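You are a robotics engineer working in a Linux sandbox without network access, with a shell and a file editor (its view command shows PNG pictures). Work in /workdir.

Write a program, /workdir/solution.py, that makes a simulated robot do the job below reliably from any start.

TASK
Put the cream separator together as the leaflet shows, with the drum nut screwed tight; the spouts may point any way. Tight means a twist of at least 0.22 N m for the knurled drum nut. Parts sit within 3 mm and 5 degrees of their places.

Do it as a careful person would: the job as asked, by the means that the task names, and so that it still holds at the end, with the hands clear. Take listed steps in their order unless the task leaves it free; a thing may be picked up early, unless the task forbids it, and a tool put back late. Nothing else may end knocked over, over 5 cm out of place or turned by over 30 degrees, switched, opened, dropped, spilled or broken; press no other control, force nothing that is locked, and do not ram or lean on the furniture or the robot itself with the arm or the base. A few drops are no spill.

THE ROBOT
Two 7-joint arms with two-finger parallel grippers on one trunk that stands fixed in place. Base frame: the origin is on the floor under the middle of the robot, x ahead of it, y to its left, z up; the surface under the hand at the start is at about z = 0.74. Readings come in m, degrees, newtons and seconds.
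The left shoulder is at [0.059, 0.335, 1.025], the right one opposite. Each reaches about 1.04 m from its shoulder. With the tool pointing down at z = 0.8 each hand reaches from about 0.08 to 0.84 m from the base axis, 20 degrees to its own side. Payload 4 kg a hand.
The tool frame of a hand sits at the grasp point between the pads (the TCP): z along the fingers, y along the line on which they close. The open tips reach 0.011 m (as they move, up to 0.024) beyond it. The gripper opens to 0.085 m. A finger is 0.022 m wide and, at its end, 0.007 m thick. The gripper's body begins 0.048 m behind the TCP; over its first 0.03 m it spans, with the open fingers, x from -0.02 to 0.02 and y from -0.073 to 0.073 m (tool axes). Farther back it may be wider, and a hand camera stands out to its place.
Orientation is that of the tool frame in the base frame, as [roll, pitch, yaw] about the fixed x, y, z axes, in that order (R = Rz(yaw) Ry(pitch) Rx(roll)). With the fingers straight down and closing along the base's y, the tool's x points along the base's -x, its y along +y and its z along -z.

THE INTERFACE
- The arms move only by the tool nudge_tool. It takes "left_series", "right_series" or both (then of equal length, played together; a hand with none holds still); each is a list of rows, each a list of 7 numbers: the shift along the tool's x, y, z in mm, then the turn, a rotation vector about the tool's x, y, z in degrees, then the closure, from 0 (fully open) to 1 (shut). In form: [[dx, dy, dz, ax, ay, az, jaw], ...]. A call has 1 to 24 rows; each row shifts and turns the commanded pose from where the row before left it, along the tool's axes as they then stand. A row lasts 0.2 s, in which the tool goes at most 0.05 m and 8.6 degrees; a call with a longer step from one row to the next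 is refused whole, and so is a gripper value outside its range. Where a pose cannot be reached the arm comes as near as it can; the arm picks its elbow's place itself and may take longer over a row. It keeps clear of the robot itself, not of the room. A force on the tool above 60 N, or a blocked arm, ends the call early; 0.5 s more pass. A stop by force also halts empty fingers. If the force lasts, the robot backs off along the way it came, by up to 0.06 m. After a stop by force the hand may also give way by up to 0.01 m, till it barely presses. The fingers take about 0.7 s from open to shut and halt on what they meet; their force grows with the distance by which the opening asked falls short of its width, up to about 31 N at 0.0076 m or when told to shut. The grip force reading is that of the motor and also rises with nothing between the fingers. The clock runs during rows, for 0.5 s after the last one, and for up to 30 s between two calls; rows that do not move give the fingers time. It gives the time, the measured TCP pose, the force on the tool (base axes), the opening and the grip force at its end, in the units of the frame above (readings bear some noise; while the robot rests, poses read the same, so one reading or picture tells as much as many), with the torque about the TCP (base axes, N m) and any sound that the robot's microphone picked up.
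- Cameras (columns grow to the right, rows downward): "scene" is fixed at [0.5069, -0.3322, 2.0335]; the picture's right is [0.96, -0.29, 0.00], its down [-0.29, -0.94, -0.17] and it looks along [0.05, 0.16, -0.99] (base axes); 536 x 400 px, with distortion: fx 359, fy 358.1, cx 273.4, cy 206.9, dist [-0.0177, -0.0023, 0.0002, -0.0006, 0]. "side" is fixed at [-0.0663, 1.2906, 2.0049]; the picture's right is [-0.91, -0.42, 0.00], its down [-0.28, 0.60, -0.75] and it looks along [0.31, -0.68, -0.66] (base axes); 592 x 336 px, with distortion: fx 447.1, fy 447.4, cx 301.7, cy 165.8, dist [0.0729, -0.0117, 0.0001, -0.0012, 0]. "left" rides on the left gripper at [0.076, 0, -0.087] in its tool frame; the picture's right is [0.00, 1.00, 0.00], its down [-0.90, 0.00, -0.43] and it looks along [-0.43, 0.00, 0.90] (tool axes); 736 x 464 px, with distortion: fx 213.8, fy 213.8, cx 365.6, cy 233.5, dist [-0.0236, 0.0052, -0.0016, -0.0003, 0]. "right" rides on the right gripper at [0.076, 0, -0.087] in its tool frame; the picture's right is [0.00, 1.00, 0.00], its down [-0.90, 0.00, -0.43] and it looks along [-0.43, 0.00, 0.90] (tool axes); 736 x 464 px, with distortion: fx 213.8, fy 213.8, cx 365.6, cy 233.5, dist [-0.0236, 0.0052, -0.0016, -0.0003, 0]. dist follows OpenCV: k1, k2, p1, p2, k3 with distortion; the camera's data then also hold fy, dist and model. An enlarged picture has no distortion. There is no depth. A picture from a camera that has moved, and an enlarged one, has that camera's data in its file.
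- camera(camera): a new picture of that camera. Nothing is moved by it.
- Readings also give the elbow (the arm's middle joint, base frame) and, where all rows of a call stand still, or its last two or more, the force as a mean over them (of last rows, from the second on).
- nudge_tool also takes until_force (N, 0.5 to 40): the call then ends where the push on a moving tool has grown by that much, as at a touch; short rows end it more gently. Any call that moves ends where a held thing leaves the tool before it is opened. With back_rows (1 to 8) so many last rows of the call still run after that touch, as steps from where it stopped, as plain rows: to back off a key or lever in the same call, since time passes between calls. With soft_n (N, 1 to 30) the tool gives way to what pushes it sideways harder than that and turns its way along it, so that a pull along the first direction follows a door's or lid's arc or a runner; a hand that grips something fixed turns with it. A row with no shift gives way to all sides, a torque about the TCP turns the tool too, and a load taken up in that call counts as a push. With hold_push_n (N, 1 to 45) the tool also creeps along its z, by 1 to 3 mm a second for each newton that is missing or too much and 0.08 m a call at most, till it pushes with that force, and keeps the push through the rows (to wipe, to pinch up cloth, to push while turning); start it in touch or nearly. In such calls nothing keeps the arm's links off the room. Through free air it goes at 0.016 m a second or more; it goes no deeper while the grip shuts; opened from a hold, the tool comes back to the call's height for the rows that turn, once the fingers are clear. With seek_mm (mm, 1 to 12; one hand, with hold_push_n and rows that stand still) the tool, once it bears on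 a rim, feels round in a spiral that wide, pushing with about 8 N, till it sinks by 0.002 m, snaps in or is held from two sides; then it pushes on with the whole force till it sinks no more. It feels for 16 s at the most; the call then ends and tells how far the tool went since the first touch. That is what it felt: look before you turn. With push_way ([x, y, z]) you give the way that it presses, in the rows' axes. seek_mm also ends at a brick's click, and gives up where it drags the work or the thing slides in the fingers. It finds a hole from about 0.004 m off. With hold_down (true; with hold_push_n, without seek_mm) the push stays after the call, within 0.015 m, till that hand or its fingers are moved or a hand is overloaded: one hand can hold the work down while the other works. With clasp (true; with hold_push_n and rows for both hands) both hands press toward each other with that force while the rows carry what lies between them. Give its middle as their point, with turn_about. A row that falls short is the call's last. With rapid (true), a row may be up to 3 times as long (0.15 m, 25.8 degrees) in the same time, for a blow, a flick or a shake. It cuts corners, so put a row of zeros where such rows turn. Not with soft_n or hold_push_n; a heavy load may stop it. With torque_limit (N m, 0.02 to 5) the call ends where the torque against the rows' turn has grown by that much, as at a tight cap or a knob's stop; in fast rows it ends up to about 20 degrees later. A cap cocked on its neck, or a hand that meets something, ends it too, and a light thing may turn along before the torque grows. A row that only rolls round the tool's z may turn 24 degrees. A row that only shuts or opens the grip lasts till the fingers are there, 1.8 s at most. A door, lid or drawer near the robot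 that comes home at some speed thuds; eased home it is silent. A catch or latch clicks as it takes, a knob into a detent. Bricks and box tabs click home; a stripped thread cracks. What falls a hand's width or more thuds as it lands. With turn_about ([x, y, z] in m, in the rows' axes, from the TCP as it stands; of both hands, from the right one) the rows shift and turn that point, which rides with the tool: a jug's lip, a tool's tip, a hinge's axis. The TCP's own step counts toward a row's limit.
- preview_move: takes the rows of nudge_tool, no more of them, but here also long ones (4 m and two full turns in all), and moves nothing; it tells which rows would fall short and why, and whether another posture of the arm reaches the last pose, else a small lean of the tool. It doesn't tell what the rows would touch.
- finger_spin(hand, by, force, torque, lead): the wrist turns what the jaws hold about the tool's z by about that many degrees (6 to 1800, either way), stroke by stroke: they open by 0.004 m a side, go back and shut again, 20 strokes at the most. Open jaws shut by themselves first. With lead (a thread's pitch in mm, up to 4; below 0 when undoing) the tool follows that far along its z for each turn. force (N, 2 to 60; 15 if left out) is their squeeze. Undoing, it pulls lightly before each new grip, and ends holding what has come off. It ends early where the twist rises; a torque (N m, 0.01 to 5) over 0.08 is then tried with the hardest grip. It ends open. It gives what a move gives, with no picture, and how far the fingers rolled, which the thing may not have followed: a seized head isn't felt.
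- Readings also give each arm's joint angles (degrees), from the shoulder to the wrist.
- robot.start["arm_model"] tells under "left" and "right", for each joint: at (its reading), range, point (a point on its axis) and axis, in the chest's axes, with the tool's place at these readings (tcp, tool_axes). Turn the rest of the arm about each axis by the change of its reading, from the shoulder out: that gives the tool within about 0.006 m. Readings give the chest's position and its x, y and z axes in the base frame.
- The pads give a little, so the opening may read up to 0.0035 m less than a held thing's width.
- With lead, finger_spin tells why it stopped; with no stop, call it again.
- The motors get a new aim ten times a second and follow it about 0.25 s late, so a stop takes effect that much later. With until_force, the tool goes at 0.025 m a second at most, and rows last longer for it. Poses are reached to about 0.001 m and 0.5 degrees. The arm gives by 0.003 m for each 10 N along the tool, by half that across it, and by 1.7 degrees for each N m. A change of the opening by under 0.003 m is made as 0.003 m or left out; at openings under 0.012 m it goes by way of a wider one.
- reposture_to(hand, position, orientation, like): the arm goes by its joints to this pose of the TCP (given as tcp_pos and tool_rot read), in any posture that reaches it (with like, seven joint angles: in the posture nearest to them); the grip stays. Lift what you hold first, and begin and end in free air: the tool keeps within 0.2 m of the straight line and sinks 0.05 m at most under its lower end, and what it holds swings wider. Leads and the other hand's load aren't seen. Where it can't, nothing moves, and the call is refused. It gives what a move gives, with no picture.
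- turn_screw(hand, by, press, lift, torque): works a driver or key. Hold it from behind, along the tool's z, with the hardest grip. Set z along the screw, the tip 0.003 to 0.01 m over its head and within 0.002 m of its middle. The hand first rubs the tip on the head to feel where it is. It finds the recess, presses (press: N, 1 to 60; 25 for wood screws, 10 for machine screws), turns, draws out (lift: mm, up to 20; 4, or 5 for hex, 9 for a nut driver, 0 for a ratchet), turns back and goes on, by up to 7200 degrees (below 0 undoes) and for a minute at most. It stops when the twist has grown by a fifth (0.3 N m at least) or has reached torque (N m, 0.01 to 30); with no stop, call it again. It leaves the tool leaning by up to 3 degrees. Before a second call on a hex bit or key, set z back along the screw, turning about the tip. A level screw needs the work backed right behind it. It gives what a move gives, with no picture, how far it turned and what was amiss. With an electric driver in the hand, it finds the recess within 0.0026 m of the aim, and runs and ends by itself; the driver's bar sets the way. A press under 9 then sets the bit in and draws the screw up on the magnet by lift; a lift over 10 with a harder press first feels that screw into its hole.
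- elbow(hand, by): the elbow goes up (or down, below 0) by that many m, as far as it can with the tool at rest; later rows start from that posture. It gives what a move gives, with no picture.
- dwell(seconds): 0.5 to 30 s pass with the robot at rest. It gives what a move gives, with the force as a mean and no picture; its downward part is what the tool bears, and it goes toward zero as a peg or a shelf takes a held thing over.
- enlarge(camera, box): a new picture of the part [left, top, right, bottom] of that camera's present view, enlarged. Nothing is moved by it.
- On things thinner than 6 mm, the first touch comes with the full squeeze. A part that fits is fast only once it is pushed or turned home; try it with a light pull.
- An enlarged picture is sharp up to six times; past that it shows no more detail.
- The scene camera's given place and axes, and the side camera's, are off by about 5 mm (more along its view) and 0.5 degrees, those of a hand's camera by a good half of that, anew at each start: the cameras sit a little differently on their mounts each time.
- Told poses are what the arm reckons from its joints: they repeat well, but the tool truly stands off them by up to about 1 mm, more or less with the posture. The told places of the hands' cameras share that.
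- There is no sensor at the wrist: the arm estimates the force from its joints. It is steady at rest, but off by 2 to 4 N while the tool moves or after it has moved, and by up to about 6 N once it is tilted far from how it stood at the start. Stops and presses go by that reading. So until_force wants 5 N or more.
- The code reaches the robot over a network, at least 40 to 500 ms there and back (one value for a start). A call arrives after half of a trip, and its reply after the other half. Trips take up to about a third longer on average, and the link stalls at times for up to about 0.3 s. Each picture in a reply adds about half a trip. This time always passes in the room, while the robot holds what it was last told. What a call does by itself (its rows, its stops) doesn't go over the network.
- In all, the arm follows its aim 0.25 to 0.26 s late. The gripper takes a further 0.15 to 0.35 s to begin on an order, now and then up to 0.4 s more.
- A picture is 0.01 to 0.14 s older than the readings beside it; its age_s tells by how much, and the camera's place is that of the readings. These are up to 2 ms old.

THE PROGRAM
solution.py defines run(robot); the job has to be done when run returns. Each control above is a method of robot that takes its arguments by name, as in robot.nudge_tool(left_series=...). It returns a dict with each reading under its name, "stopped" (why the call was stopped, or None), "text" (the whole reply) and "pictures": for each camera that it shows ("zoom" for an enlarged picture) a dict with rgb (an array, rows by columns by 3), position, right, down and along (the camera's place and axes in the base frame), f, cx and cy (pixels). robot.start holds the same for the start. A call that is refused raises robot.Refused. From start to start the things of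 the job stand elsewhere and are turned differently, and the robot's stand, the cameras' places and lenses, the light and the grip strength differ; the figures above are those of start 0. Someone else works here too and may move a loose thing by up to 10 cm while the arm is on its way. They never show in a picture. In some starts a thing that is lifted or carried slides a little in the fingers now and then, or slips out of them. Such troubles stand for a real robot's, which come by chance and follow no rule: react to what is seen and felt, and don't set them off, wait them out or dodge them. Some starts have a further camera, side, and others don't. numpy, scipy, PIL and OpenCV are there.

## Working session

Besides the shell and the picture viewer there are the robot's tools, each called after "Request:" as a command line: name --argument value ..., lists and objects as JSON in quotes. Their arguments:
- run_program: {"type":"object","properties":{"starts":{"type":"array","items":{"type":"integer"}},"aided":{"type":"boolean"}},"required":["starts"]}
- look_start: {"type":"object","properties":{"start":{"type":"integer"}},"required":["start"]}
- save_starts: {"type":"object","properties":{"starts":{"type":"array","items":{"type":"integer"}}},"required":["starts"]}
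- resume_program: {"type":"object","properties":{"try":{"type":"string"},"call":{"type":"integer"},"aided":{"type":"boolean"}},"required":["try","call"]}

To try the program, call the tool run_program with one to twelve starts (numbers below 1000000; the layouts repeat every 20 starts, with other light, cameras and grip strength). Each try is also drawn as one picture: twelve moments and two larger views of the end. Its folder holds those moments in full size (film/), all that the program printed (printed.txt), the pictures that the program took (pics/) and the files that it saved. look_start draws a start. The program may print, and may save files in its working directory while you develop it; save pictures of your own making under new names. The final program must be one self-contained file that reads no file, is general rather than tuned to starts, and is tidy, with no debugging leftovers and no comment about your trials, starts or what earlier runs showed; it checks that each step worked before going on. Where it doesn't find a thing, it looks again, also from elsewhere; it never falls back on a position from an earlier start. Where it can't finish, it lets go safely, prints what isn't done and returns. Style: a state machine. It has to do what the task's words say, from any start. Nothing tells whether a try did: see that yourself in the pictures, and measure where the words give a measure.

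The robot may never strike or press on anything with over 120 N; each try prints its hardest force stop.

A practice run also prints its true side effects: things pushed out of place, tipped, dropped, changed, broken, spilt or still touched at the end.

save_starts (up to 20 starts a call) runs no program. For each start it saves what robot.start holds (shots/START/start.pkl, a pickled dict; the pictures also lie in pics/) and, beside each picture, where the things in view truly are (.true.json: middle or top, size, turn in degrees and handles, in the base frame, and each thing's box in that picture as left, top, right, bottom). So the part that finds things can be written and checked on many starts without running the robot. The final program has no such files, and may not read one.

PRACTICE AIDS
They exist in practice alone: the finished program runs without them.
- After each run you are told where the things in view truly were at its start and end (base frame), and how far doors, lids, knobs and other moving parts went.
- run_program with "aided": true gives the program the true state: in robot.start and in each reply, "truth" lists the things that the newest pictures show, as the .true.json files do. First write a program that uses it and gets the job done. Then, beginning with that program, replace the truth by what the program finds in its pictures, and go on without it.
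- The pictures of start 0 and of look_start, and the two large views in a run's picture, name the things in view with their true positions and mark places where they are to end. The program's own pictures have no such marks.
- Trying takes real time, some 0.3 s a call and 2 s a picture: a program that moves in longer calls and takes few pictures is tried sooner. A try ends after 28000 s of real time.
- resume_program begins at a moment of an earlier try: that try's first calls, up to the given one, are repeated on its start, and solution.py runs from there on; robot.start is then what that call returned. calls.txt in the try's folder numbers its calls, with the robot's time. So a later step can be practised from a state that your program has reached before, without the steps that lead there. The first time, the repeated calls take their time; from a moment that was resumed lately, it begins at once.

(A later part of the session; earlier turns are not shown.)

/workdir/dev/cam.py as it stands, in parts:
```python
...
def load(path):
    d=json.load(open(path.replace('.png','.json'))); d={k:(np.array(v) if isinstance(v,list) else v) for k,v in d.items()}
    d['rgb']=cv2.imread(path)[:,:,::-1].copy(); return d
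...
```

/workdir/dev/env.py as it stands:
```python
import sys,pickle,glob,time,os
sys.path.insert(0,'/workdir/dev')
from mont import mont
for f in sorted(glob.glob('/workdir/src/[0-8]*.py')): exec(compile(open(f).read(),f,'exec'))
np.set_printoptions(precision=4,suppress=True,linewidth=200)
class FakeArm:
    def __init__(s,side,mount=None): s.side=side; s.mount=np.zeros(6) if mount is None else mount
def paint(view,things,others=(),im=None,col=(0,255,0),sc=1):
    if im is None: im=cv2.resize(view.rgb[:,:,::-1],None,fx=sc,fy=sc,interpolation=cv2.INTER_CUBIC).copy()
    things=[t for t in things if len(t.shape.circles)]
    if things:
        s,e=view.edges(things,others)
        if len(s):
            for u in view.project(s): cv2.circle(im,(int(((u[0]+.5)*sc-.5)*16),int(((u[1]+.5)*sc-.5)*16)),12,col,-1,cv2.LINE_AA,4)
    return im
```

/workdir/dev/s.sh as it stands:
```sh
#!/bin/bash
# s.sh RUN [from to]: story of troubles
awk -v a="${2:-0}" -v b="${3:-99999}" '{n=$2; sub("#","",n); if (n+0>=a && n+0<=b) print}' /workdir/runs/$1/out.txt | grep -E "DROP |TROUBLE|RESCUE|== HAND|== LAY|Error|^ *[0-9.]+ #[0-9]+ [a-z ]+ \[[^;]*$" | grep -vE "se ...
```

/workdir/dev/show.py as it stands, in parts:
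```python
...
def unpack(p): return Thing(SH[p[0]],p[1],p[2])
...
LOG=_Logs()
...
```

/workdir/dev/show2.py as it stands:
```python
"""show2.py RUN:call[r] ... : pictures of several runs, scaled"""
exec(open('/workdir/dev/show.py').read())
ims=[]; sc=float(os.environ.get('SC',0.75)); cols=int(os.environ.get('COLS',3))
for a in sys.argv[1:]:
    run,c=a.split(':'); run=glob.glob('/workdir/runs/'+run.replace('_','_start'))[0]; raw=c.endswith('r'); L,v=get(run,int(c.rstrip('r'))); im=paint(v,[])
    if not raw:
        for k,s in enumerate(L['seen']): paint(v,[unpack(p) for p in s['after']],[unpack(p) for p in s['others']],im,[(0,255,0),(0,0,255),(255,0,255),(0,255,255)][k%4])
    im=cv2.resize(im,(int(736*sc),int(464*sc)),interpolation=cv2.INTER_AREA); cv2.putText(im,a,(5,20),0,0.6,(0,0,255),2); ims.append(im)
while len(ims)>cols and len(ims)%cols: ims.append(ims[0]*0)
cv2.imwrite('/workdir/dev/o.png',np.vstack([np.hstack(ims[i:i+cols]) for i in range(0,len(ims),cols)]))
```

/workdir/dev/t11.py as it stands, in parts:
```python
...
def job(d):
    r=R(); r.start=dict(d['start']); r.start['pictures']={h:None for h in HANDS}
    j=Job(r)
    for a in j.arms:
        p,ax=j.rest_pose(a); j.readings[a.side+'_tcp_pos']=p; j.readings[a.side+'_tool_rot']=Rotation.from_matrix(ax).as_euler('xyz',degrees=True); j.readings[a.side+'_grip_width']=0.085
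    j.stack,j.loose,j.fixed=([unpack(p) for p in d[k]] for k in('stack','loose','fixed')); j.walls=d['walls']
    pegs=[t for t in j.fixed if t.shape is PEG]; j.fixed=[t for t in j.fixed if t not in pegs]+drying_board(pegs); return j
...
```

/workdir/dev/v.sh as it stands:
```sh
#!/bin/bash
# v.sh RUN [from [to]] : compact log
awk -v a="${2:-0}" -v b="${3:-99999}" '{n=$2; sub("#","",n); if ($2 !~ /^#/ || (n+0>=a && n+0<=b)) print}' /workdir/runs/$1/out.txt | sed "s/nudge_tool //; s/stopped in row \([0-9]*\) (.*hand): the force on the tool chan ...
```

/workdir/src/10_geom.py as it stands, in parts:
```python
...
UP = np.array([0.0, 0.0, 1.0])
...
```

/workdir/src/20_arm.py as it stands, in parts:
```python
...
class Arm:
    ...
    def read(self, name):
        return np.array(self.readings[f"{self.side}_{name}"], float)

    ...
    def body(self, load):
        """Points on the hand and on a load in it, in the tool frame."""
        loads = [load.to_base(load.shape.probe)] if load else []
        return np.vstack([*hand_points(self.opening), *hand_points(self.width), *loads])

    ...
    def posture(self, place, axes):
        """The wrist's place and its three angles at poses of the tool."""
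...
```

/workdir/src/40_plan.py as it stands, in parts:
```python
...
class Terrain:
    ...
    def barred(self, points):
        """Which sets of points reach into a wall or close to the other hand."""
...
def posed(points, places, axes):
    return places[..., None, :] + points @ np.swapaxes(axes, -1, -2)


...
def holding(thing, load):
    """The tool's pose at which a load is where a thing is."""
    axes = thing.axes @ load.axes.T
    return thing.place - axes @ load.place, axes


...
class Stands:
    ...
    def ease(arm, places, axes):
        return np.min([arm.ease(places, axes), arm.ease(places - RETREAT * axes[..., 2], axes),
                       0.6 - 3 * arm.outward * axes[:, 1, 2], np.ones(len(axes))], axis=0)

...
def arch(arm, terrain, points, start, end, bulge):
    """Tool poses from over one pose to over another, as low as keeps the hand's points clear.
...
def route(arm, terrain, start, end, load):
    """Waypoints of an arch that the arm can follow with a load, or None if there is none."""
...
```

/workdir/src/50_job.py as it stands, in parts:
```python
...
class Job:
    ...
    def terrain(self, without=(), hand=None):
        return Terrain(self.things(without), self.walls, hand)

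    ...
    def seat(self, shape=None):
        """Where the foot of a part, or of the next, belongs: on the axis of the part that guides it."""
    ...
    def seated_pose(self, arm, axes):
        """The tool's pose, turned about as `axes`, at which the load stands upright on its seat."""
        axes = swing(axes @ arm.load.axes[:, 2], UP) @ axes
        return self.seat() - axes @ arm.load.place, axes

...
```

```bash
cd /workdir; cat src/15_shapes.py; cat dev/show.py
```

```text
# ---------------------------------------------------------------- the parts' shapes

def box_points(low, high, spacing):
    """Points on the faces of a box."""
    counts = np.ceil(np.subtract(high, low) / spacing).astype(int) + 1
    index = np.indices(counts).reshape(3, -1).T
    index = index[((index == 0) | (index == counts - 1)).any(axis=1)]
    return low + index / np.maximum(counts - 1, 1) * np.subtract(high, low)


def box_silhouette(box, camera):
    """The edges of a box between a face that a camera sees and one that it doesn't."""
    facing = np.array([camera < box[0], camera > box[1]])
    for along in range(3):
        a, b = (along + 1) % 3, (along + 2) % 3
        for side_a, side_b in np.ndindex(2, 2):
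            if facing[side_a, a] != facing[side_b, b]:
                line = box * 0.85 + box[::-1] * 0.15
                line[:, a], line[:, b] = box[side_a, a], box[side_b, b]
                yield line


def ring(radius, height, count):
    around = level((np.arange(count) + 0.5) * 360.0 / count)
    return radius * around + height * UP, np.cross(UP, around)


class Shape:
    """A body that is round about its z axis, but for some boxes. All arguments are in mm.

    outline: (radius, height) corners of its section; circles: its sharp round edges;
    flanks: smooth sides whose silhouettes show; boxes: (low, high) corners, whose silhouettes
    count if the body has no paint; paint: (radius, height, colour) of a face seen from above;
    low_circles and low_flanks count only for a camera that looks from the side or from below.
    """
    CELL = 0.5 * MM

    def __init__(self, name, outline=(), circles=(), flanks=(), boxes=(), paint=None,
                 low_circles=(), low_flanks=()):
        self.name, self.paint = name, paint
        self.outline = np.reshape(outline, (-1, 2)) * MM
        self.circles = np.reshape(circles, (-1, 2)) * MM
        self.flanks = np.reshape(flanks, (-1, 2, 2)) * MM
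        self.all_circles = np.reshape([*circles, *low_circles], (-1, 2)) * MM
        self.all_flanks = np.reshape([*flanks, *low_flanks], (-1, 2, 2)) * MM
        self.boxes = np.reshape(boxes, (-1, 2, 3)) * MM
        self.radius, self.height = self.outline.max(axis=0, initial=0.0)
        self.section = np.zeros((int(self.height / self.CELL) + 3,
                                 int(self.radius / self.CELL) + 3), np.uint8)
        if len(outline):
            cv2.fillPoly(self.section, [np.int32(np.round(self.outline / self.CELL)) + [0, 1]], 1)
            self.section = cv2.erode(self.section, np.ones((3, 3), np.uint8))
        self.cloud = self.surface(1.8 * MM)
        self.probe = self.surface(7 * MM)
        self.size = np.linalg.norm(self.probe, axis=1).max()

    def surface(self, spacing):
        points = [box_points(low, high, spacing) for low, high in self.boxes]
        for a, b in zip(self.outline, np.roll(self.outline, -1, axis=0)):
            for r, z in np.linspace(a, b, int(np.linalg.norm(b - a) / spacing) + 1, endpoint=False):
                points.append(ring(r, z, int(2 * np.pi * r / spacing) + 1)[0])
        return np.vstack(points)

    def resting_tilts(self):
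        """The tilts at which the body can rest on a flat top: on a side of its hull under its middle."""
        hull = cv2.convexHull(np.float32([*self.outline, (0, 0), (0, self.height)]))[:, 0]
        sides = np.roll(hull, -1, axis=0) - hull
        share = (([0, self.height / 2] - hull) * sides).sum(axis=1) / (sides ** 2).sum(axis=1)
        stable = (abs(share - 0.5) < 0.55) & ((2 * hull + sides)[:, 0] > 0)
        return np.round(abs(heading_of(sides[stable])), 1)

    def holds(self, points):
        """Which points lie inside the body."""
        rows, columns = self.section.shape
        row = np.clip(points[..., 2] / self.CELL + 1.5, 0, rows - 1).astype(int)
        radius = np.hypot(points[..., 0], points[..., 1])
        inside = self.section[row, np.minimum(radius / self.CELL + 0.5, columns - 1).astype(int)] > 0
        for low, high in self.boxes:
            inside |= ((points > low + self.CELL) & (points < high - self.CELL)).all(axis=-1)
        return inside

    def edges(self, camera):
        """Points on the edges that a camera may see, and the edges' directions there."""
        above = unit(camera)[2] > 0.5
        circles, flanks = (self.circles, self.flanks) if above else (self.all_circles, self.all_flanks)
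        pieces = [ring(r, z, int(np.clip(1.5 * r / MM + 12, 20, 80))) for r, z in circles]
        lines = [] if self.paint else [l for box in self.boxes for l in box_silhouette(box, camera)]
        for (r0, z0), (r1, z1) in flanks:
            cosine = (r0 + (r1 - r0) * (camera[2] - z0) / (z1 - z0)) / (np.hypot(*camera[:2]) + MM)
            if abs(cosine) < 0.9:
                apart = np.degrees(np.arccos(cosine)) * np.array([-1, 1])
                for out in level(heading_of(camera) + apart):
                    lines.append((r0 * out + z0 * UP, r1 * out + z1 * UP))
        for a, b in lines:
            count = int(np.linalg.norm(b - a) / (3 * MM)) + 2
            pieces.append((np.linspace(a, b, count), np.tile(unit(b - a), (count, 1))))
        return np.vstack([p for p, _ in pieces]), np.vstack([d for _, d in pieces])


def spout(name, inside, circles, nozzle, paint):
    outline = [(54.5, 6), (54.5, 0), (58.5, 0), (58.5, 6), (64, 6), (64, 32), (61, 32), (60, 31), *inside]
    return Shape(name, outline, [(64, 32), (60, 31), *circles], paint=paint,
                 boxes=[((63, -13, 4), (64 + nozzle, 13, 24))], low_circles=[(64, 6), (54.5, 0.5)])


MOTOR = Shape("motor base",
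              [(0, 0), (86, 0), (86, 14), (66, 80), (66, 112), (62, 112), (60, 110), (60, 86),
               (20, 86), (20, 90), (6, 90), (6, 98), (0, 98)],
              [(66, 112), (60, 110), (20, 90)], paint=(40, 86, "red"))
DRUM_BASE = Shape("drum base", [(0, 0), (40, 0), (40, 12), (8, 12), (8, 90), (6, 93), (0, 93)],
                  [(40, 12), (6, 93)], [((8, 20), (8, 76))], paint=(26, 12, "grey"),
                  low_circles=[(40, 0.7)])
DISTRIBUTOR = Shape("distributor",
                    [(10.5, 0), (28, 0), (28, 1), (16, 16), (12, 16), (12, 55), (10.3, 57), (8.5, 57),
                     (8.5, 2)],
                    [(28, 1), (16, 16), (8.5, 57)], [((12, 20), (12, 52))], paint=(22, 8, "brass"),
                    low_circles=[(10.5, 0), (8.5, 2)], low_flanks=[((27, 2.3), (17, 14.8))])
HOLLOW_CONE = [(12.6, 13.3), (15.2, 13.3), (25.9, 0), (29, 0), (29, 0.8)]
DISC = Shape("cone disc", [*HOLLOW_CONE, (16.7, 16), (12.6, 16)],
             [(29, 0.8), (16.7, 16), (12.6, 16)], paint=(14.7, 16, "grey"),
             low_circles=[(16.8, 13.2), (12.6, 13.3)], low_flanks=[((28, 2), (17.7, 14.8))])
PARTING_CONE = Shape("parting cone", [*HOLLOW_CONE, (17.2, 15.5), (17.2, 27), (12.6, 27)],
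                     [(29, 0.8), (17, 26.7), (12.6, 27)], paint=(15, 27, "blue"),
                     low_circles=[(16.8, 13.2), (12.6, 13.3)],
                     low_flanks=[((28, 2), (18, 14.5)), ((17.2, 17), (17.2, 25))])
HOOD = Shape("drum hood",
             [(34.5, 0), (37.5, 0), (37.5, 38), (20.5, 58), (21.6, 59), (21.6, 66), (20.4, 68),
              (8.6, 68), (8.6, 55), (18, 55), (34.5, 36)],
             [(21.6, 67.5), (8.6, 68)], [((37.5, 4), (37.5, 34))], paint=(15, 68, "grey"),
             low_circles=[(37.5, 0), (34.5, 0), (37.5, 38)], low_flanks=[((36, 39.8), (22, 56.2))])
NUT = Shape("drum nut", [(10, 0), (17, 0), (17, 16), (8.4, 16), (8.4, 1.7)],
            [(16.7, 16), (8.4, 16)], paint=(12.5, 16, "brass"),
            low_circles=[(16.7, 0), (10, 0), (8.4, 1.7)], low_flanks=[((16.8, 2), (16.8, 14))])
SKIM_SPOUT = spout("skim spout", [(60, 9), (44, 9), (44, 28.4), (40.8, 28.4), (40.8, 6)],
                   [(44, 28.4), (40.8, 28.4)], 61, (62.3, 32, "grey"))
CREAM_SPOUT = spout("cream spout", [(60, 10), (48.5, 10), (31, 28.6), (27.7, 28.4), (45, 6)],
                    [(27.7, 28.4)], 46, (40, 20, "yellow"))
CHAMBER = Shape("float chamber",
                [(54.5, 0), (58.5, 0), (58.5, 6), (64, 6), (64, 68), (61, 68), (60, 67), (60, 35.4),
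                 (30.7, 35.4), (30.7, 40), (27, 39), (27, 35.4), (4.8, 35.4), (4.8, 31.5), (54.5, 31.5)],
                [(64, 68), (60, 67), (30.7, 40), (4.8, 35.4)], paint=(16, 35.4, "grey"),
                low_circles=[(64, 6), (54.5, 0.5), (4.8, 31.5)], low_flanks=[((64, 9), (64, 65))])
FLOAT = Shape("float", [(0, 0), (24, 0), (26, 2), (26, 18), (24, 20), (0, 20)],
              [(26, 18), (26, 2)], paint=(14, 20, "orange"), low_flanks=[((26, 4), (26, 16))])
BOWL = Shape("bowl",
             [(7.5, 0), (58.5, 0), (58.5, 6), (64, 6), (64, 15), (100, 62), (100, 102), (96, 102),
              (96, 62), (58, 12), (12, 12), (12, 25), (7.5, 25)],
             [(100, 102), (96, 102), (7.5, 25)], paint=(98, 102, "grey"))
TAP = Shape("tap",
            [(0, 0), (5, 0), (7.2, 5), (7.2, 17.3), (12, 17.3), (12, 21.4), (4.2, 21.4), (4.2, 104), (0, 104)],
            [(11.9, 17.3), (11.9, 21.4), (5, 0)], [((4.2, 28), (4.2, 100)), ((7.2, 6), (7.2, 16))],
            [((-5.8, -20.9, 103.5), (5.8, 20.9, 121.3))])
STAND = Shape("stand", [(0, 0), (30, 0), (30, 6), (15.5, 6), (15.5, 26), (8.5, 26), (8.5, 6), (0, 6)],
              [(30, 6), (15.5, 26), (8.5, 26)], paint=(23, 6, "wood"))
PEG = Shape("peg", [(0, 0), (14.5, 0), (14.5, 36), (11.4, 36), (11.4, 41), (0, 41)], [(11, 41), (14.5, 36)],
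            boxes=[((-38, -38, 0), (38, 38, 10))], paint=(5, 41, "wood"))
LEAFLET = Shape("leaflet", boxes=[((-4, -214, 0), (2, 214, 330))])
NOZZLES = {shape: Shape("nozzle", boxes=shape.boxes / MM) for shape in (SKIM_SPOUT, CREAM_SPOUT)}
PEG_SHELF, PEG_PITCH, TAP_MIDDLE = 23 * MM, 88 * MM, 60.5 * MM

# The leaflet's steps: each part, and the height in mm over the table at which its foot ends.
STEPS = [(MOTOR, 0), (DRUM_BASE, 90), (DISTRIBUTOR, 101.5), *[(DISC, 104 + 3.85 * k) for k in range(8)],
         (PARTING_CONE, 134.8), (HOOD, 101.3), (NUT, 169.1), (SKIM_SPOUT, 106), (CREAM_SPOUT, 131.8),
         (CHAMBER, 158), (FLOAT, 194), (BOWL, 220), (TAP, 227.7)]
ORDER = [shape for shape, _ in STEPS]


class Thing:
    """A shape at a place; `axes` turns the shape's own axes into the base frame."""

    def __init__(self, shape, place, axes=None):
        self.shape, self.place = shape, np.array(place, float)
        self.axes = np.eye(3) if axes is None else axes

    def to_base(self, points):
        return self.place + points @ self.axes.T

    def to_own(self, points):
        return (points - self.place) @ self.axes

    def carried(self, place, axes):
        """The thing in the base frame, if it is given in a frame that stands at this pose."""
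        return Thing(self.shape, place + axes @ self.place, axes @ self.axes)

    def seen_from(self, place, axes):
        return Thing(self.shape, (self.place - place) @ axes, axes.T @ self.axes)

    def turned(self, rotation):
        """The thing after a rotation about its middle."""
        return Thing(self.shape, self.middle + rotation @ (self.place - self.middle), rotation @ self.axes)

    def flipped(self):
        return self.turned(turn(180 * self.axes[:, 0]))

    @property
    def middle(self):
        return self.to_base(self.shape.height / 2 * UP)

    @property
    def lowest(self):
        return self.to_base(self.shape.cloud)[:, 2].min()

    @property
    def tilt(self):
        return float(np.degrees(np.arccos(np.clip(self.axes[2, 2], -1, 1))))


def apart(a, b):
    return float(np.linalg.norm((a.place - b.place)[:2]))


"""show.py RUN call [call...] : pictures with the fitted edges"""
exec(open('/workdir/dev/env.py').read())
SH={s.name:s for s in [*ORDER,STAND,PEG,LEAFLET]}
SH["rack"]=PEG
def unpack(p): return Thing(SH[p[0]],p[1],p[2])
def load_view(run,L):
    fs=sorted(glob.glob(f'{run}/pics/*_zoom.png'),key=lambda f:int(os.path.basename(f).split('_')[0])) 
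    first=min(v['call'] for v in LOG[run]['views']); 
    idx=[v['call'] for v in LOG[run]['views']].index(L['call'])
    f=fs[idx+len(fs)-len(LOG[run]['views'])]
    rgb=cv2.imread(f)[:,:,::-1].copy(); p,a,fo,c=L['told']
    pic=dict(rgb=rgb,position=p,right=a[0],down=a[1],along=a[2],f=fo,cx=c[0],cy=c[1])
    tp,ta,w=L['tool']; pads,front,_=hand_boxes(w)
    return View(pic,FakeArm(L['side'],L['mount']),[tp+box_points(lo-MM,hi+MM,1.0)@ta.T for lo,hi in (*pads,*front)])
class _Logs(dict):
    def __missing__(s,run): s[run]=pickle.load(open(run+'/log.pkl','rb')); return s[run]
LOG=_Logs()
def get(run,call): 
    L=[v for v in LOG[run]['views'] if v['call']==call][0]; return L,load_view(run,L)
if __file__.endswith('show.py'):
    run=sys.argv[1]; ims=[]
    for c in sys.argv[2:]:
        raw=c.endswith('r'); L,v=get(run,int(c.rstrip('r'))); im=paint(v,[])
        if not raw:
            for k,s in enumerate(L['seen']):
                paint(v,[unpack(p) for p in s['after']],[unpack(p) for p in s['others']],im,[(0,255,0),(0,0,255),(255,0,255),(0,255,255)][k%4])
        cv2.putText(im,c,(5,20),0,0.7,(0,0,255),2); ims.append(im)
    while len(ims)>1 and len(ims)%2: ims.append(ims[0]*0)
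    out=np.vstack([np.hstack(ims[i:i+2]) for i in range(0,len(ims),2)])
    cv2.imwrite('/workdir/dev/o.png',out)
```

```bash
cd /workdir; for r in 94 96 98 101 102 103; do echo "== $r"; bash dev/s.sh 039_start$r | head -40; done
```

```text
== 94
#330 TROUBLE 1 the skim spout is not where it was
#336 skim spout [373 -463 739]
#345 DROP skim spout 11/18 [501 -301 943]
#352 skim spout [464 -352 757] t18
#380 DROP cream spout 11/17 [533 -260 944]
#387 cream spout [621 -274 739]
#440 DROP bowl 17/29 [529 -408 885]
#447 bowl [504 -396 741]
#455 TROUBLE 2 the separator is not where it was
#490 TROUBLE 3 the left arm did not get where it was sent: stopped in row 3 (left hand): the arm was blocked; 
#545 TROUBLE 6 the separator is not to be found
#600 TROUBLE 9 the separator is not to be found
#648 TROUBLE 12 the separator is not to be found
== 96
#64 TROUBLE 1 the right arm did not get where it was sent: stopped in row 6 (right hand): the held thing left 
#71 distributor [307 -166 740]
#342 DROP skim spout 12/19 [369 -409 839 ]
#349 skim spout [339 -416 739]
#371 DROP cream spout 4/20 [685 -275 867]
#378 cream spout [653 -275 739]
#421 == TAKE 18 tap at [554 -38 752] tilt 93 right cost 3 lean 0 take -31 w8 h88 RESCUE spot [604 -258 752]
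#429 == LAY 18 right cost 3 spot [604 -258 752] 
#441 TROUBLE 2 the bowl did not come up with the hand
#448 bowl [699 -589 741]
#457 TROUBLE 3 the bowl is not seen in the fingers
#467 bowl [405 -77 741]
#476 TROUBLE 4 the separator is not where it was
#522 TROUBLE 7 the separator is not to be found
#567 TROUBLE 10 the separator is not to be found
== 98
#375 DROP skim spout 11/27 [519 -236 813]
#382 skim spout [467 -239 739]
#434 DROP float 4/21 [655 23 818]
#441 float [653 38 741]
#455 == TAKE 18 tap at [557 -169 752] tilt 93 right cost 6 lean -12 take -134 w8 h36 RESCUE spot [644 -221 752
#464 == LAY 18 right cost 7 spot [644 -221 752] 
#479 DROP bowl 15/39 [785 -222 1020]
#532 TROUBLE 5 the bowl is not to be found
#581 TROUBLE 8 the bowl is not to be found
#632 TROUBLE 11 the bowl is not to be found
== 101
#357 DROP cream spout 7/17 [621 -168 906]
#364 cream spout [615 -181 740]
#386 DROP float chamber 15/23 [547 -162 930]
#393 float chamber [601 -218 740]
#433 == TAKE 18 tap at [695 -57 752] tilt 93 left cost 4 lean 24 take 3 w8 h56 RESCUE spot [644 -141 752]
#441 == LAY 18 left cost 4 spot [644 -141 752] 
#457 DROP bowl 19/25 [607 -193 967]
#466 tap [854 -107 753] t93
#482 TROUBLE 1 no hand can bring the tap to its place
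#484 tap [857 -107 753] t93
#484 TROUBLE 2 no hand can bring the tap to its place
#486 tap [857 -107 753] t93
#486 TROUBLE 3 no hand can bring the tap to its place
#488 tap [857 -107 753] t93
#488 TROUBLE 4 no hand can bring the tap to its place
#490 tap [857 -107 753] t93
#490 TROUBLE 5 no hand can bring the tap to its place
#492 tap [857 -107 753] t93
#492 TROUBLE 6 no hand can bring the tap to its place
#494 tap [858 -107 753] t93
#494 TROUBLE 7 no hand can bring the tap to its place
#496 tap [857 -107 753] t93
#496 TROUBLE 8 no hand can bring the tap to its place
#498 tap [857 -107 753] t93
#498 TROUBLE 9 no hand can bring the tap to its place
#500 tap [856 -107 753] t93
#500 TROUBLE 10 no hand can bring the tap to its place
== 102
#342 DROP cream spout 6/15 [630 -267 933]
#349 cream spout [622 -303 739]
#372 DROP float chamber 9/20 [617 -306 901]
#379 float chamber [591 -299 739]
#386 TROUBLE 2 the right arm did not get where it was sent: stopped in row 6 (right hand): the held thing left
#394 float chamber [595 -311 740]
#447 DROP tap 19/41 [800 -56 1057]
#453 TROUBLE 2 the right arm has no clear way
#463 TROUBLE 3 the right arm has no clear way
#465 TROUBLE 4 the right arm has no clear way
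#478 TROUBLE 5 the left arm has no clear way
#491 TROUBLE 6 the left arm has no clear way
#497 TROUBLE 7 the right arm has no clear way
#503 TROUBLE 8 the right arm has no clear way
#513 TROUBLE 9 the right arm has no clear way
#515 TROUBLE 10 the right arm has no clear way
== 103
#365 DROP float chamber 18/25 [622 -314 938]
#372 float chamber [623 -387 739]
#408 DROP bowl 5/21 [863 -304 946]
#415 bowl [846 -294 741]
TypeError: 'NoneType' object is not iterable
```

```bash
cd /workdir; bash dev/v.sh 039_start96 432 478
```

```text
1032.3 #432 see tap 1 sup 0.82 n 40 [0.12 0.78 -1.85 -0.18 -0.34 0.31]
1035.9 #433 . r n=9 U8 p=[627. -174.1 766.1] f=[0.6 -1.3 3.6] w=8.9 j=[10 55 -10 74 10 52 54] 
1037.5 #434 . r n=1 p=[626.7 -174. 764.1] f=[1.4 -0.9 1.1] w=22.6 j=[10 55 -10 74 10 52 53] 
1038.9 #435 . r n=2 p=[626.4 -174. 798.4] f=[1.3 -0.1 -0.9] w=22.6 j=[10 52 -10 73 9 55 54] 
1038.9 #435 == CHOOSE 18 
1038.9 #435 == TAKE 18 bowl at [694.38 -594.91 740.] tilt 0 right cost 0.05 lean 0 take 5 w5 h89 put 5
1044.5 #436 . r n=14 p=[685.7 -498.5 879.5] f=[0.6 0. 1.7] w=25.2 j=[-13 55 5 50 -5 76 22] 
1044.5 #437 see bowl 1 sup 0.90 n 133 [1.25 0.67 0.55 0. 0. 0.]
1048.3 #438 . r n=5 U8 p=[686.5 -498.2 836.9] f=[1.7 -1.2 1.4] w=25.2 j=[-13 57 5 53 -5 70 22] 
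1048.3 #439 see bowl 1 sup 0.75 n 82 [0.16 -0.03 -0.01 0. 0. 0.]
1051.0 #440 . r n=1 p=[687.2 -499.6 840.] f=[-0.2 -2.2 4.6] w=3.0 j=[-12 57 6 53 -4 70 22] 
1051.0 #440 == LIFT 18 
1052.8 #441 . r n=4 p=[686.5 -497.7 848.4] f=[-0.2 -1.6 -2.6] w=2.2 j=[-13 57 5 52 -4 72 23] 
1052.8 #441 == RECOVER 18 
1052.8 #441 TROUBLE 2 the bowl did not come up with the hand
1052.8 #442 see bowl 1 sup 0.80 n 83 [1.08 -0.93 -0.02 4.18 -0.16 -2.07]
1055.1 #443 . r n=1 p=[687. -498. 848.9] f=[0.4 -0.9 -0.8] w=14.8 j=[-13 57 5 51 -4 73 23] 
1056.9 #444 . r n=4 p=[686.4 -498.8 879.2] f=[1. -0.7 -1.6] w=14.8 j=[-13 55 5 49 -4 76 22] 
1056.9 #444 == SEARCH 18 
1059.8 #445 . r n=9 p=[618.8 -586.8 1063.3] f=[0.9 -0.1 0.7] w=14.8 j=[-23 46 7 33 -5 100 22] 
1066.6 #447 . r n=6 p=[629.8 -622.8 995.5] f=[0.7 0.2 0.8] w=14.8 j=[-27 51 2 36 -1 93 53] 
1066.6 #448 missing [] cpu 7.8
1066.6 #448 bowl [699 -589 741]
1066.6 #448 == CHOOSE 18 
1066.6 #448 == TAKE 18 bowl at [699.46 -589.13 741.25] tilt 0 right cost 0.13 lean 0 take -50 w5 h89 put -20
1076.2 #449 . r n=11 p=[624. -653.5 880.2] f=[0.2 -1.4 0.7] w=24.8 j=[-24 56 17 49 -14 77 -13] 
1076.2 #450 see bowl 1 sup 0.89 n 131 [-0.92 -1.09 -1.2 0. 0. 0.]
1080.0 #451 . r n=5 U8 p=[622.7 -653.6 838.3] f=[0.6 -0.7 1.] w=24.8 j=[-24 58 17 53 -15 72 -12] 
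1080.0 #452 see bowl 1 sup 0.85 n 92 [0.15 0.23 -1.31 0. 0. 0.]
1082.4 #453 . r n=1 p=[624. -654.2 841.2] f=[1.9 -1.4 2.3] w=3.7 j=[-24 57 16 54 -16 71 -12] 
1082.4 #453 == LIFT 18 
1084.2 #454 . r n=4 p=[623.2 -653.1 849.3] f=[1. -1.8 -2.2] w=3.7 j=[-23 57 17 52 -15 73 -13] 
1084.2 #454 == CARRY 18 
1090.0 #455 . r n=24 p=[531.8 -344.1 1086.3] f=[1.5 -1.8 -2.4] w=3.7 j=[6 18 12 77 -4 80 -26] 
1092.6 #456 . r n=7 p=[467.8 -240.5 1081.5] f=[0.8 0. -3.3] w=2.2 j=[16 14 6 83 -2 82 -31] 
1092.6 #457 see bowl 1 sup 0.80 n 92 [-1.06 2.21 3.2 -4.52 0.36 -2.38]
1092.6 #457 == RECOVER 18 
1092.6 #457 TROUBLE 3 the bowl is not seen in the fingers
1092.6 #458 see bowl 1 sup 0.82 n 93 [-1.06 2.31 3.15 -4.52 0.34 -2.41]
1095.8 #459 . r n=1 p=[468.5 -240.1 1082.1] f=[0.4 1.2 0.8] w=15.2 j=[16 14 6 83 -2 82 -31] 
1097.6 #460 . r n=4 p=[468. -241. 1112.6] f=[0.5 -0.3 0.4] w=14.8 j=[16 14 6 78 -1 88 -31] 
1097.6 #460 == SEARCH 18 
1103.0 #461 . r n=19 p=[476.5 -219.9 1062.7] f=[0.5 -0.1 1.6] w=14.8 j=[10 17 -7 83 2 80 53] 
1113.7 #463 . r n=24 p=[474.5 -124.4 1062.7] f=[0. -0.7 1.3] w=14.8 j=[30 21 7 77 -3 82 -48] ['heard: thud']
1116.9 #464 . r n=11 p=[476.4 -76.7 1062.6] f=[0.3 -2.1 0.5] w=14.8 j=[40 25 15 72 -6 84 -96] 
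1126.0 #466 . r n=12 p=[327.4 -78.3 996.] f=[1.3 -1. 1.3] w=15.2 j=[42 11 -1 104 0 65 -43] 
1126.0 #467 missing [] cpu 13.2
1126.0 #467 bowl [405 -77 741]
1126.0 #467 == CHOOSE 18 
1126.0 #467 == TAKE 18 bowl at [404.58 -76.87 741.18] tilt 0 right cost 0.02 lean 0 take 40 w5 h89 put 40
1135.4 #468 . r n=8 p=[339.8 -2.1 882.] f=[-0.1 -2.7 0.2] w=24.8 j=[43 28 -8 103 5 49 -14] 
1135.4 #469 see bowl 1 sup 0.91 n 137 [-0.13 1.94 -0.56 0. 0. 0.]
1139.3 #470 . r n=5 U8 p=[341.7 -1.8 838.3] f=[0.3 -0.9 2.1] w=24.8 j=[44 32 -8 106 6 42 -15] 
1139.3 #471 see bowl 1 sup 0.85 n 95 [0.08 0.1 -0.79 0. 0. 0.]
1141.4 #472 . r n=1 p=[341.1 -0.5 837.2] f=[0.5 -1.4 2.4] w=25.2 j=[44 33 -8 105 6 43 -15] 
1143.2 #473 . r n=1 p=[342.1 -0.6 839.2] f=[1.8 -1.2 5.3] w=4.4 j=[46 33 -7 105 7 43 -16] 
1143.2 #473 == LIFT 18 
1145.0 #474 . r n=4 p=[342.2 -0.6 850.8] f=[1.3 1.3 1.5] w=3.7 j=[44 31 -8 105 7 45 -15] 
1145.0 #474 == CARRY 18 
1150.7 #475 . r n=20 p=[469.1 -239.9 1073.5] f=[0.6 -0.6 -3.4] w=3.7 j=[12 15 0 83 0 82 28] ['heard: thud']
1150.7 #476 see bowl 1 sup 0.82 n 104 [-0.68 -1.9 8.72 4.74 -0.57 1.51]
1150.7 #476 see float 18 sup 0.29 n 57 [1.3 2.05 0.05 0. 0. 0.]
1150.7 #476 == RECOVER 18 
1150.7 #476 TROUBLE 4 the separator is not where it was
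1150.7 #477 see bowl 1 sup 0.81 n 105 [-0.01 -0.04 -0.08 0.04 0.02 0.02]
1155.0 #478 . r n=4 p=[468.9 -239.4 1103.1] f=[-0.2 -0.8 -2.2] w=3.7 j=[12 15 0 78 0 87 28] 
1155.0 #478 == SEARCH 18 
```

```bash
cd /workdir; SC=0.6 python3 dev/show2.py 039_96:457 039_96:467r 039_96:471 039_96:476; ls runs/039_start96 runs/039_start96/film; grep -h "w=0\.\|w=1\.[0-9] " runs/03*/out.txt | sed 's/.*w=\([0-9.]*\).*/\1/' | sort | uniq -c
```

```text
runs/039_start96:
calls.txt
film
film.png
log.pkl
out.txt
pics
printed.txt
solution.py

runs/039_start96/film:
00_0s.png
01_47s.png
02_111s.png
03_157s.png
04_235s.png
05_330s.png
06_461s.png
07_638s.png
08_875s.png
09_1021s.png
10_1197s.png
11_1392s.png
    180 0.0
```

View /workdir/dev/o.png

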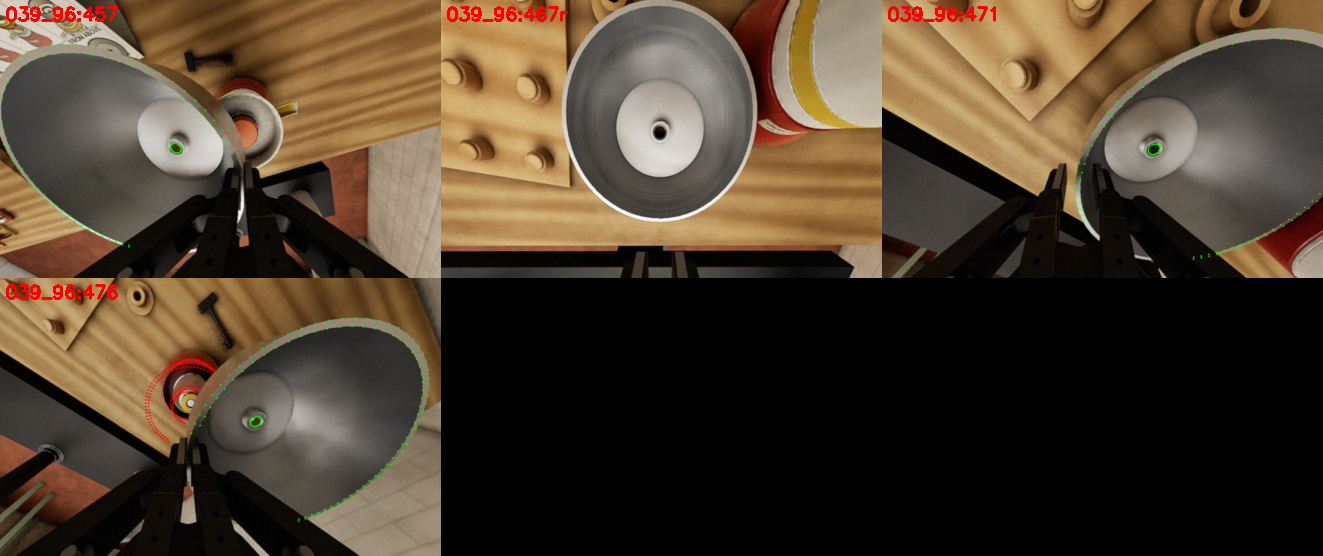

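```bash
cd /workdir; cp -r src backup/src_d; cat dev/ed.py; bash dev/v.sh 039_start102 440 470 | cut -c1-200; bash dev/v.sh 039_start100 | grep -B6 -A3 "no clear way" | cut -c1-200; for f in runs/03[0-4]_*/out.txt; do grep -A6 "== CARRY 18" $f | grep -m1 "see bowl" | sed 's/.*\[/[/'; done | head -50
```

```text
s=path=None
def edit(p):
    global s,path
    if path: save()
    path='/workdir/'+p; s=open(path).read()
def sub(a,b,new):
    global s
    i=s.index(a); j=s.index(b,i) if b else len(s); s=s[:i]+new+s[j:]
def rep(a,b):
    global s
    assert a in s,a
    s=s.replace(a,b)
def save(): open(path,'w').write(s)
 867.2 #440 . elbow r n=0 {'by': 0.2} p=[794.2 -81.8 1044.] f=[3. 1.2 0.5] w=60.5 j=[-3 54 -16 43 -36 64 75] 
 867.2 #441 see tap 1 sup 0.76 n 113 [0.12 -0.97 0.77 0. 0. 0.45]
 879.5 #442 . r n=16 U8 p=[794.6 -82.5 764.1] f=[3.9 2. -1.9] w=60.5 j=[-6 74 -22 54 -41 43 101] 
 879.5 #443 see tap 1 sup 0.78 n 117 [0.61 0.83 0.6 0. 0. -0.5]
 881.4 #444 . r n=1 p=[794.6 -82.5 764.4] f=[3.8 2.1 -1.9] w=44.0 j=[-6 74 -22 54 -41 43 101] 
 881.4 #444 == LIFT 19 
 882.8 #445 . r n=4 p=[794.5 -82.6 776.3] f=[5.3 2.2 -3.1] w=44.0 j=[-6 73 -21 55 -41 43 100] 
 882.8 #445 == CARRY 19 
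 887.8 #446 . r n=22 p=[709.2 -119.1 1114.4] f=[4.6 1.3 -1.] w=56.1 j=[-2 40 -3 54 -44 75 6] ['heard: thud']
 889.4 #447 . r n=1 p=[710.7 -119.6 1114.] f=[4.3 2.8 0.6] w=0.0 j=[-2 41 -3 53 -44 76 6] 
 889.4 #447 DROP tap 19/41 [800.02 -56.34 1057.61]
 889.4 #447 == RECOVER 19 
 889.4 #447 TROUBLE 1 dropped tap
 889.4 #448 see tap 1 sup 0.21 n 23 [-1.5 3.37 -2.77 -9.56 -6.69 5.66]
 889.4 #448 see tap 1 sup 0.23 n 18 [-17.81 0.4 -7.49 -5.76 -22.39 2.25]
 889.4 #448 see tap 1 sup 0.00 n 0 [-8.88 -2.57 -6.84 5.07 -62.29 12.2]
 891.4 #449 . r n=1 p=[710.7 -119.6 1114.1] f=[4.3 2.8 0.6] w=51.9 j=[-2 41 -3 53 -44 76 6] 
 892.8 #450 . r n=4 p=[710.1 -119.7 1144.] f=[4.5 3.2 -2.9] w=51.9 j=[-2 40 -3 48 -44 79 2] 
 892.8 #450 == SEARCH 19 
 900.2 #451 . r n=24 p=[279.3 174.1 1107.4] f=[4.1 2.4 0.7] w=51.9 j=[36 43 -14 55 -40 99 -32] 
 904.8 #452 . r n=16 p=[676.9 2.5 1021.9] f=[0.8 -2. 0.2] w=51.9 j=[37 56 17 24 -2 92 -53] 
 904.8 #453 == RECOVER 19 
 904.8 #453 TROUBLE 2 the right arm has no clear way
 909.2 #454 . r n=1 p=[677.3 1.4 1021.5] f=[1.6 -2.3 1.2] w=51.9 j=[37 55 17 24 -2 92 -53] 
 910.6 #455 . r n=4 p=[677. 2.1 1050.6] f=[3.1 -1.2 1.7] w=51.9 j=[35 59 17 10 -3 102 -53] 
 910.6 #455 == SEARCH 19 
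 917.0 #456 . r n=24 p=[895.5 -228.7 1067.5] f=[2.6 -1.6 -1.4] w=51.9 j=[12 61 8 12 4 73 34] 
 919.0 #457 . r n=7 p=[752.9 -183.6 1028.7] f=[3.7 0.2 0.6] w=51.9 j=[6 63 -6 7 -8 103 60] 
 925.5 #459 . r n=24 p=[462.7 -494.6 1113.5] f=[3.5 -0.6 -0.7] w=51.9 j=[-2 13 20 81 3 82 17] 
 927.1 #460 . r n=5 p=[329. -499.5 1130.] f=[3.8 0.6 -1.4] w=51.9 j=[-7 0 26 91 0 89 3] 
 932.0 #461 . l n=21 p=[722.4 52.9 947.5] f=[-0.2 2.4 -0.9] w=84.7 j=[22 53 11 42 -19 74 42] 
 938.3 #463 . l n=21 p=[330.6 499.9 1131.5] f=[0.9 0.7 0.5] w=85.1 j=[5 0 38 91 0 89 3] 
 938.3 #463 == RECOVER 19 
 938.3 #463 TROUBLE 3 the right arm has no clear way
 940.9 #464 . r n=1 p=[330. -499.6 1129.8] f=[1.8 1.4 0.] w=51.9 j=[-7 0 25 91 0 89 3] 
 942.3 #465 . r n=4 p=[329.6 -499.8 1159.7] f=[3.4 -0.7 -1.6] w=51.9 j=[-7 0 26 86 0 94 3] 
 942.3 #465 == SEARCH 19 
 942.3 #465 == RECOVER 19 
 942.3 #465 TROUBLE 4 the right arm has no clear way
 945.3 #466 . r n=1 p=[329.6 -499.7 1159.8] f=[3.3 -0.8 -1.7] w=51.9 j=[-7 0 26 86 0 94 3] 
 946.7 #467 . r n=4 p=[330.1 -499.6 1190.1] f=[3.4 -0.2 -0.6] w=51.9 j=[-7 1 26 80 0 100 3] 
 946.7 #467 == SEARCH 19 
 948.2 #468 . r n=4 p=[328.7 -499.6 1128.2] f=[2.6 -3.6 0.5] w=51.9 j=[-8 0 25 92 0 89 3] 
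 953.0 #469 . l n=21 p=[723.6 54.5 946.9] f=[-0.4 0.6 -1.3] w=85.1 j=[22 54 12 41 -20 75 42] 
1117.8 #509 . l n=24 p=[622.8 118.7 962.8] f=[1.1 -0.5 -0.3] w=51.9 j=[28 45 20 55 -16 83 39] 
1119.5 #510 . l n=4 p=[701.3 15.7 947.3] f=[1.8 -0.4 -1.8] w=51.9 j=[25 54 12 41 -21 76 50] 
1126.7 #512 . l n=22 p=[330.6 500.6 1129.1] f=[2. -1. 0.1] w=51.9 j=[10 -1 42 92 1 88 2] 
1133.2 #513 . r n=24 p=[494.1 -493.8 998.8] f=[0.6 -1.4 -0.5] w=14.7 j=[-12 32 14 74 -5 87 64] 
1136.2 #514 . r n=11 p=[733.2 -237.7 949.4] f=[-0.3 -1.5 1.2] w=14.7 j=[0 55 -3 38 -12 84 79] 
1136.2 #515 == RECOVER 19 
1136.2 #515 TROUBLE 2 the right arm has no clear way
1140.9 #516 . l n=1 p=[331.2 499.7 1129.4] f=[1. -1.2 0.1] w=51.9 j=[10 -1 42 92 1 88 2] 
1142.7 #517 . l n=4 p=[331.3 499.6 1159.1] f=[0.5 -0.8 0.1] w=51.9 j=[10 -1 42 86 0 94 2] 
1142.7 #517 == SEARCH 19 
[ 0.74 -1.8  -0.36  3.21 -0.14  0.18]
[ 1.58 -1.79  0.04  4.47 -0.58 -3.22]
[ 0.34 -1.54 -0.08  4.59 -0.12  1.43]
[ 1.41  2.03  0.06 -3.56 -0.54  2.25]
[ 1.65 -1.78 -0.66  3.19 -0.2  -2.46]
[-0.54  1.62  3.02 -4.67  1.75 -1.07]
[ 0.59  0.15  3.3   3.43  0.31 -0.99]
[ 1.1   2.23 -1.71 -4.3   0.14 -3.29]
[-0.98 -1.68 -0.35  4.65  0.5   2.14]
[ 1.18 -1.86 -0.09  3.48 -0.39 -1.7 ]
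[ 0.75 -2.45 -0.33  4.53 -0.16  0.94]
```

```bash
cd /workdir; cat > /tmp/r103.py <<'E'
__file__='x'
exec(open('/workdir/dev/t11.py').read())
run='runs/039_start103'
sn=LOG[run]['snaps']
name,d=sn[-1]; print(name)
j=job(d); a=j.arms[d['move'][0]]
a.load=unpack(d['arms'][d['move'][0]][3]); put=d['move'][2]; a.opening=0.0; j.readings['left_grip_width']=0.044
L=LOG[run]['views'][-1]; p,ax,_=L['tool']; p=p+0.012*UP
j.part=unpack(d['part'])
place,axes=j.seated_pose(a,put)
print('start',p,a.ease(p,ax),a.posture(p,ax)[1:],'end',place,a.ease(place,axes),a.posture(place,axes)[1:], j.walls)
T=j.terrain()
r=route(a,T,(p,ax),(place,axes),a.load); print(r and len(r))
pts=a.body(a.load)
pl,tu=arch(a,T,pts,(p,ax),(place,axes),np.zeros(4))
print(np.c_[pl*1000,a.ease(pl,tu),T.barred(posed(pts,pl,tu)),np.transpose(a.posture(pl,tu)[1:]),np.linalg.norm(a.posture(pl,tu)[0]-a.shoulder,axis=1)].round(2))
name,d=[s for s in sn if s[0]=='TAKE'][-1]
j=job(d); a=j.arms[d['move'][0]]; part=unpack(d['part']); load=unpack(d['move'][1]); p,ax=holding(part,load)
print('planned',p,a.ease(p,ax), j.seat()-put@load.place, a.ease(j.seat()-put@load.place,put))
E
python3 /tmp/r103.py
```

```text
CARRY
start [0.7003 0.0083 0.7776] 0.7690016285582666 (np.float64(-46.40160150548428), np.float64(76.8329664052235), np.float64(109.13649902361666)) end [ 0.5924 -0.204   1.0868] 0.9420593939808393 (np.float64(43.79326609792402), np.float64(53.08769855596552), np.float64(112.89703030095804)) (np.float64(1.0134025544041183), np.float64(-0.7590984816154476))
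None
[[ 700.3     8.35 1103.52   -0.95    0.    -48.12  108.73   75.98    0.76]
 [ 703.32   -0.51 1113.27   -0.83    0.    -44.29  106.59   77.88    0.76]
 [ 704.84   -8.69 1116.49   -0.65    0.    -40.46  104.45   79.79    0.75]
 [ 706.62  -16.64 1120.38   -0.47    0.    -36.64  102.31   81.69    0.74]
 [ 709.27  -24.71 1127.77   -0.34    0.    -32.81  100.17   83.6     0.74]
 [ 713.21  -33.3  1141.09   -0.29    0.    -28.98   98.03   85.51    0.74]
 [ 717.03  -42.2  1155.73   -0.26    0.    -25.15   95.89   87.41    0.74]
 [ 720.12  -51.35 1169.75   -0.22    0.    -21.32   93.75   89.32    0.74]
 [ 708.76  -54.77 1174.93   -0.18    0.    -17.49   91.61   91.22    0.73]
 [ 702.14  -60.1  1181.82   -0.13    0.    -13.66   89.47   93.13    0.73]
 [ 696.8   -66.27 1188.61   -0.08    0.     -9.83   87.33   95.04    0.73]
 [ 691.62  -72.96 1194.73   -0.02    0.     -6.     85.19   96.94    0.73]
 [ 686.34  -80.19 1200.1     0.05    0.     -2.17   83.05   98.85    0.73]
 [ 680.92  -88.05 1204.75    0.13    0.      1.66   80.91  100.75    0.72]
 [ 675.51  -96.84 1209.05    0.21    0.      5.49   78.77  102.66    0.72]
 [ 667.23 -104.34 1209.05    0.32    0.      9.3    77.05  104.64    0.72]
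 [ 658.8  -112.62 1209.05    0.42    0.     13.07   75.65  106.75    0.71]
 [ 651.29 -122.86 1209.05    0.52    0.     16.83   73.86  108.86    0.71]
 [ 644.41 -135.2  1209.05    0.63    0.     20.6    71.79  110.91    0.71]
 [ 665.39 -181.58 1284.32    0.15    0.     24.63   68.08  112.19    0.72]
 [ 652.22 -192.85 1273.56    0.33    0.     28.46   65.94  114.09    0.72]
 [ 639.29 -205.91 1261.77    0.51    0.     32.29   63.8   116.      0.71]
 [ 623.81 -217.06 1237.61    0.8     0.     36.12   61.66  117.91    0.7 ]
 [ 592.45 -204.   1137.4     0.8     0.     39.95   59.52  119.81    0.67]]
planned [0.702  0.0094 0.7653] 0.675325664422626 [ 0.593  -0.2044  1.0872] 0.9259502267286311
```

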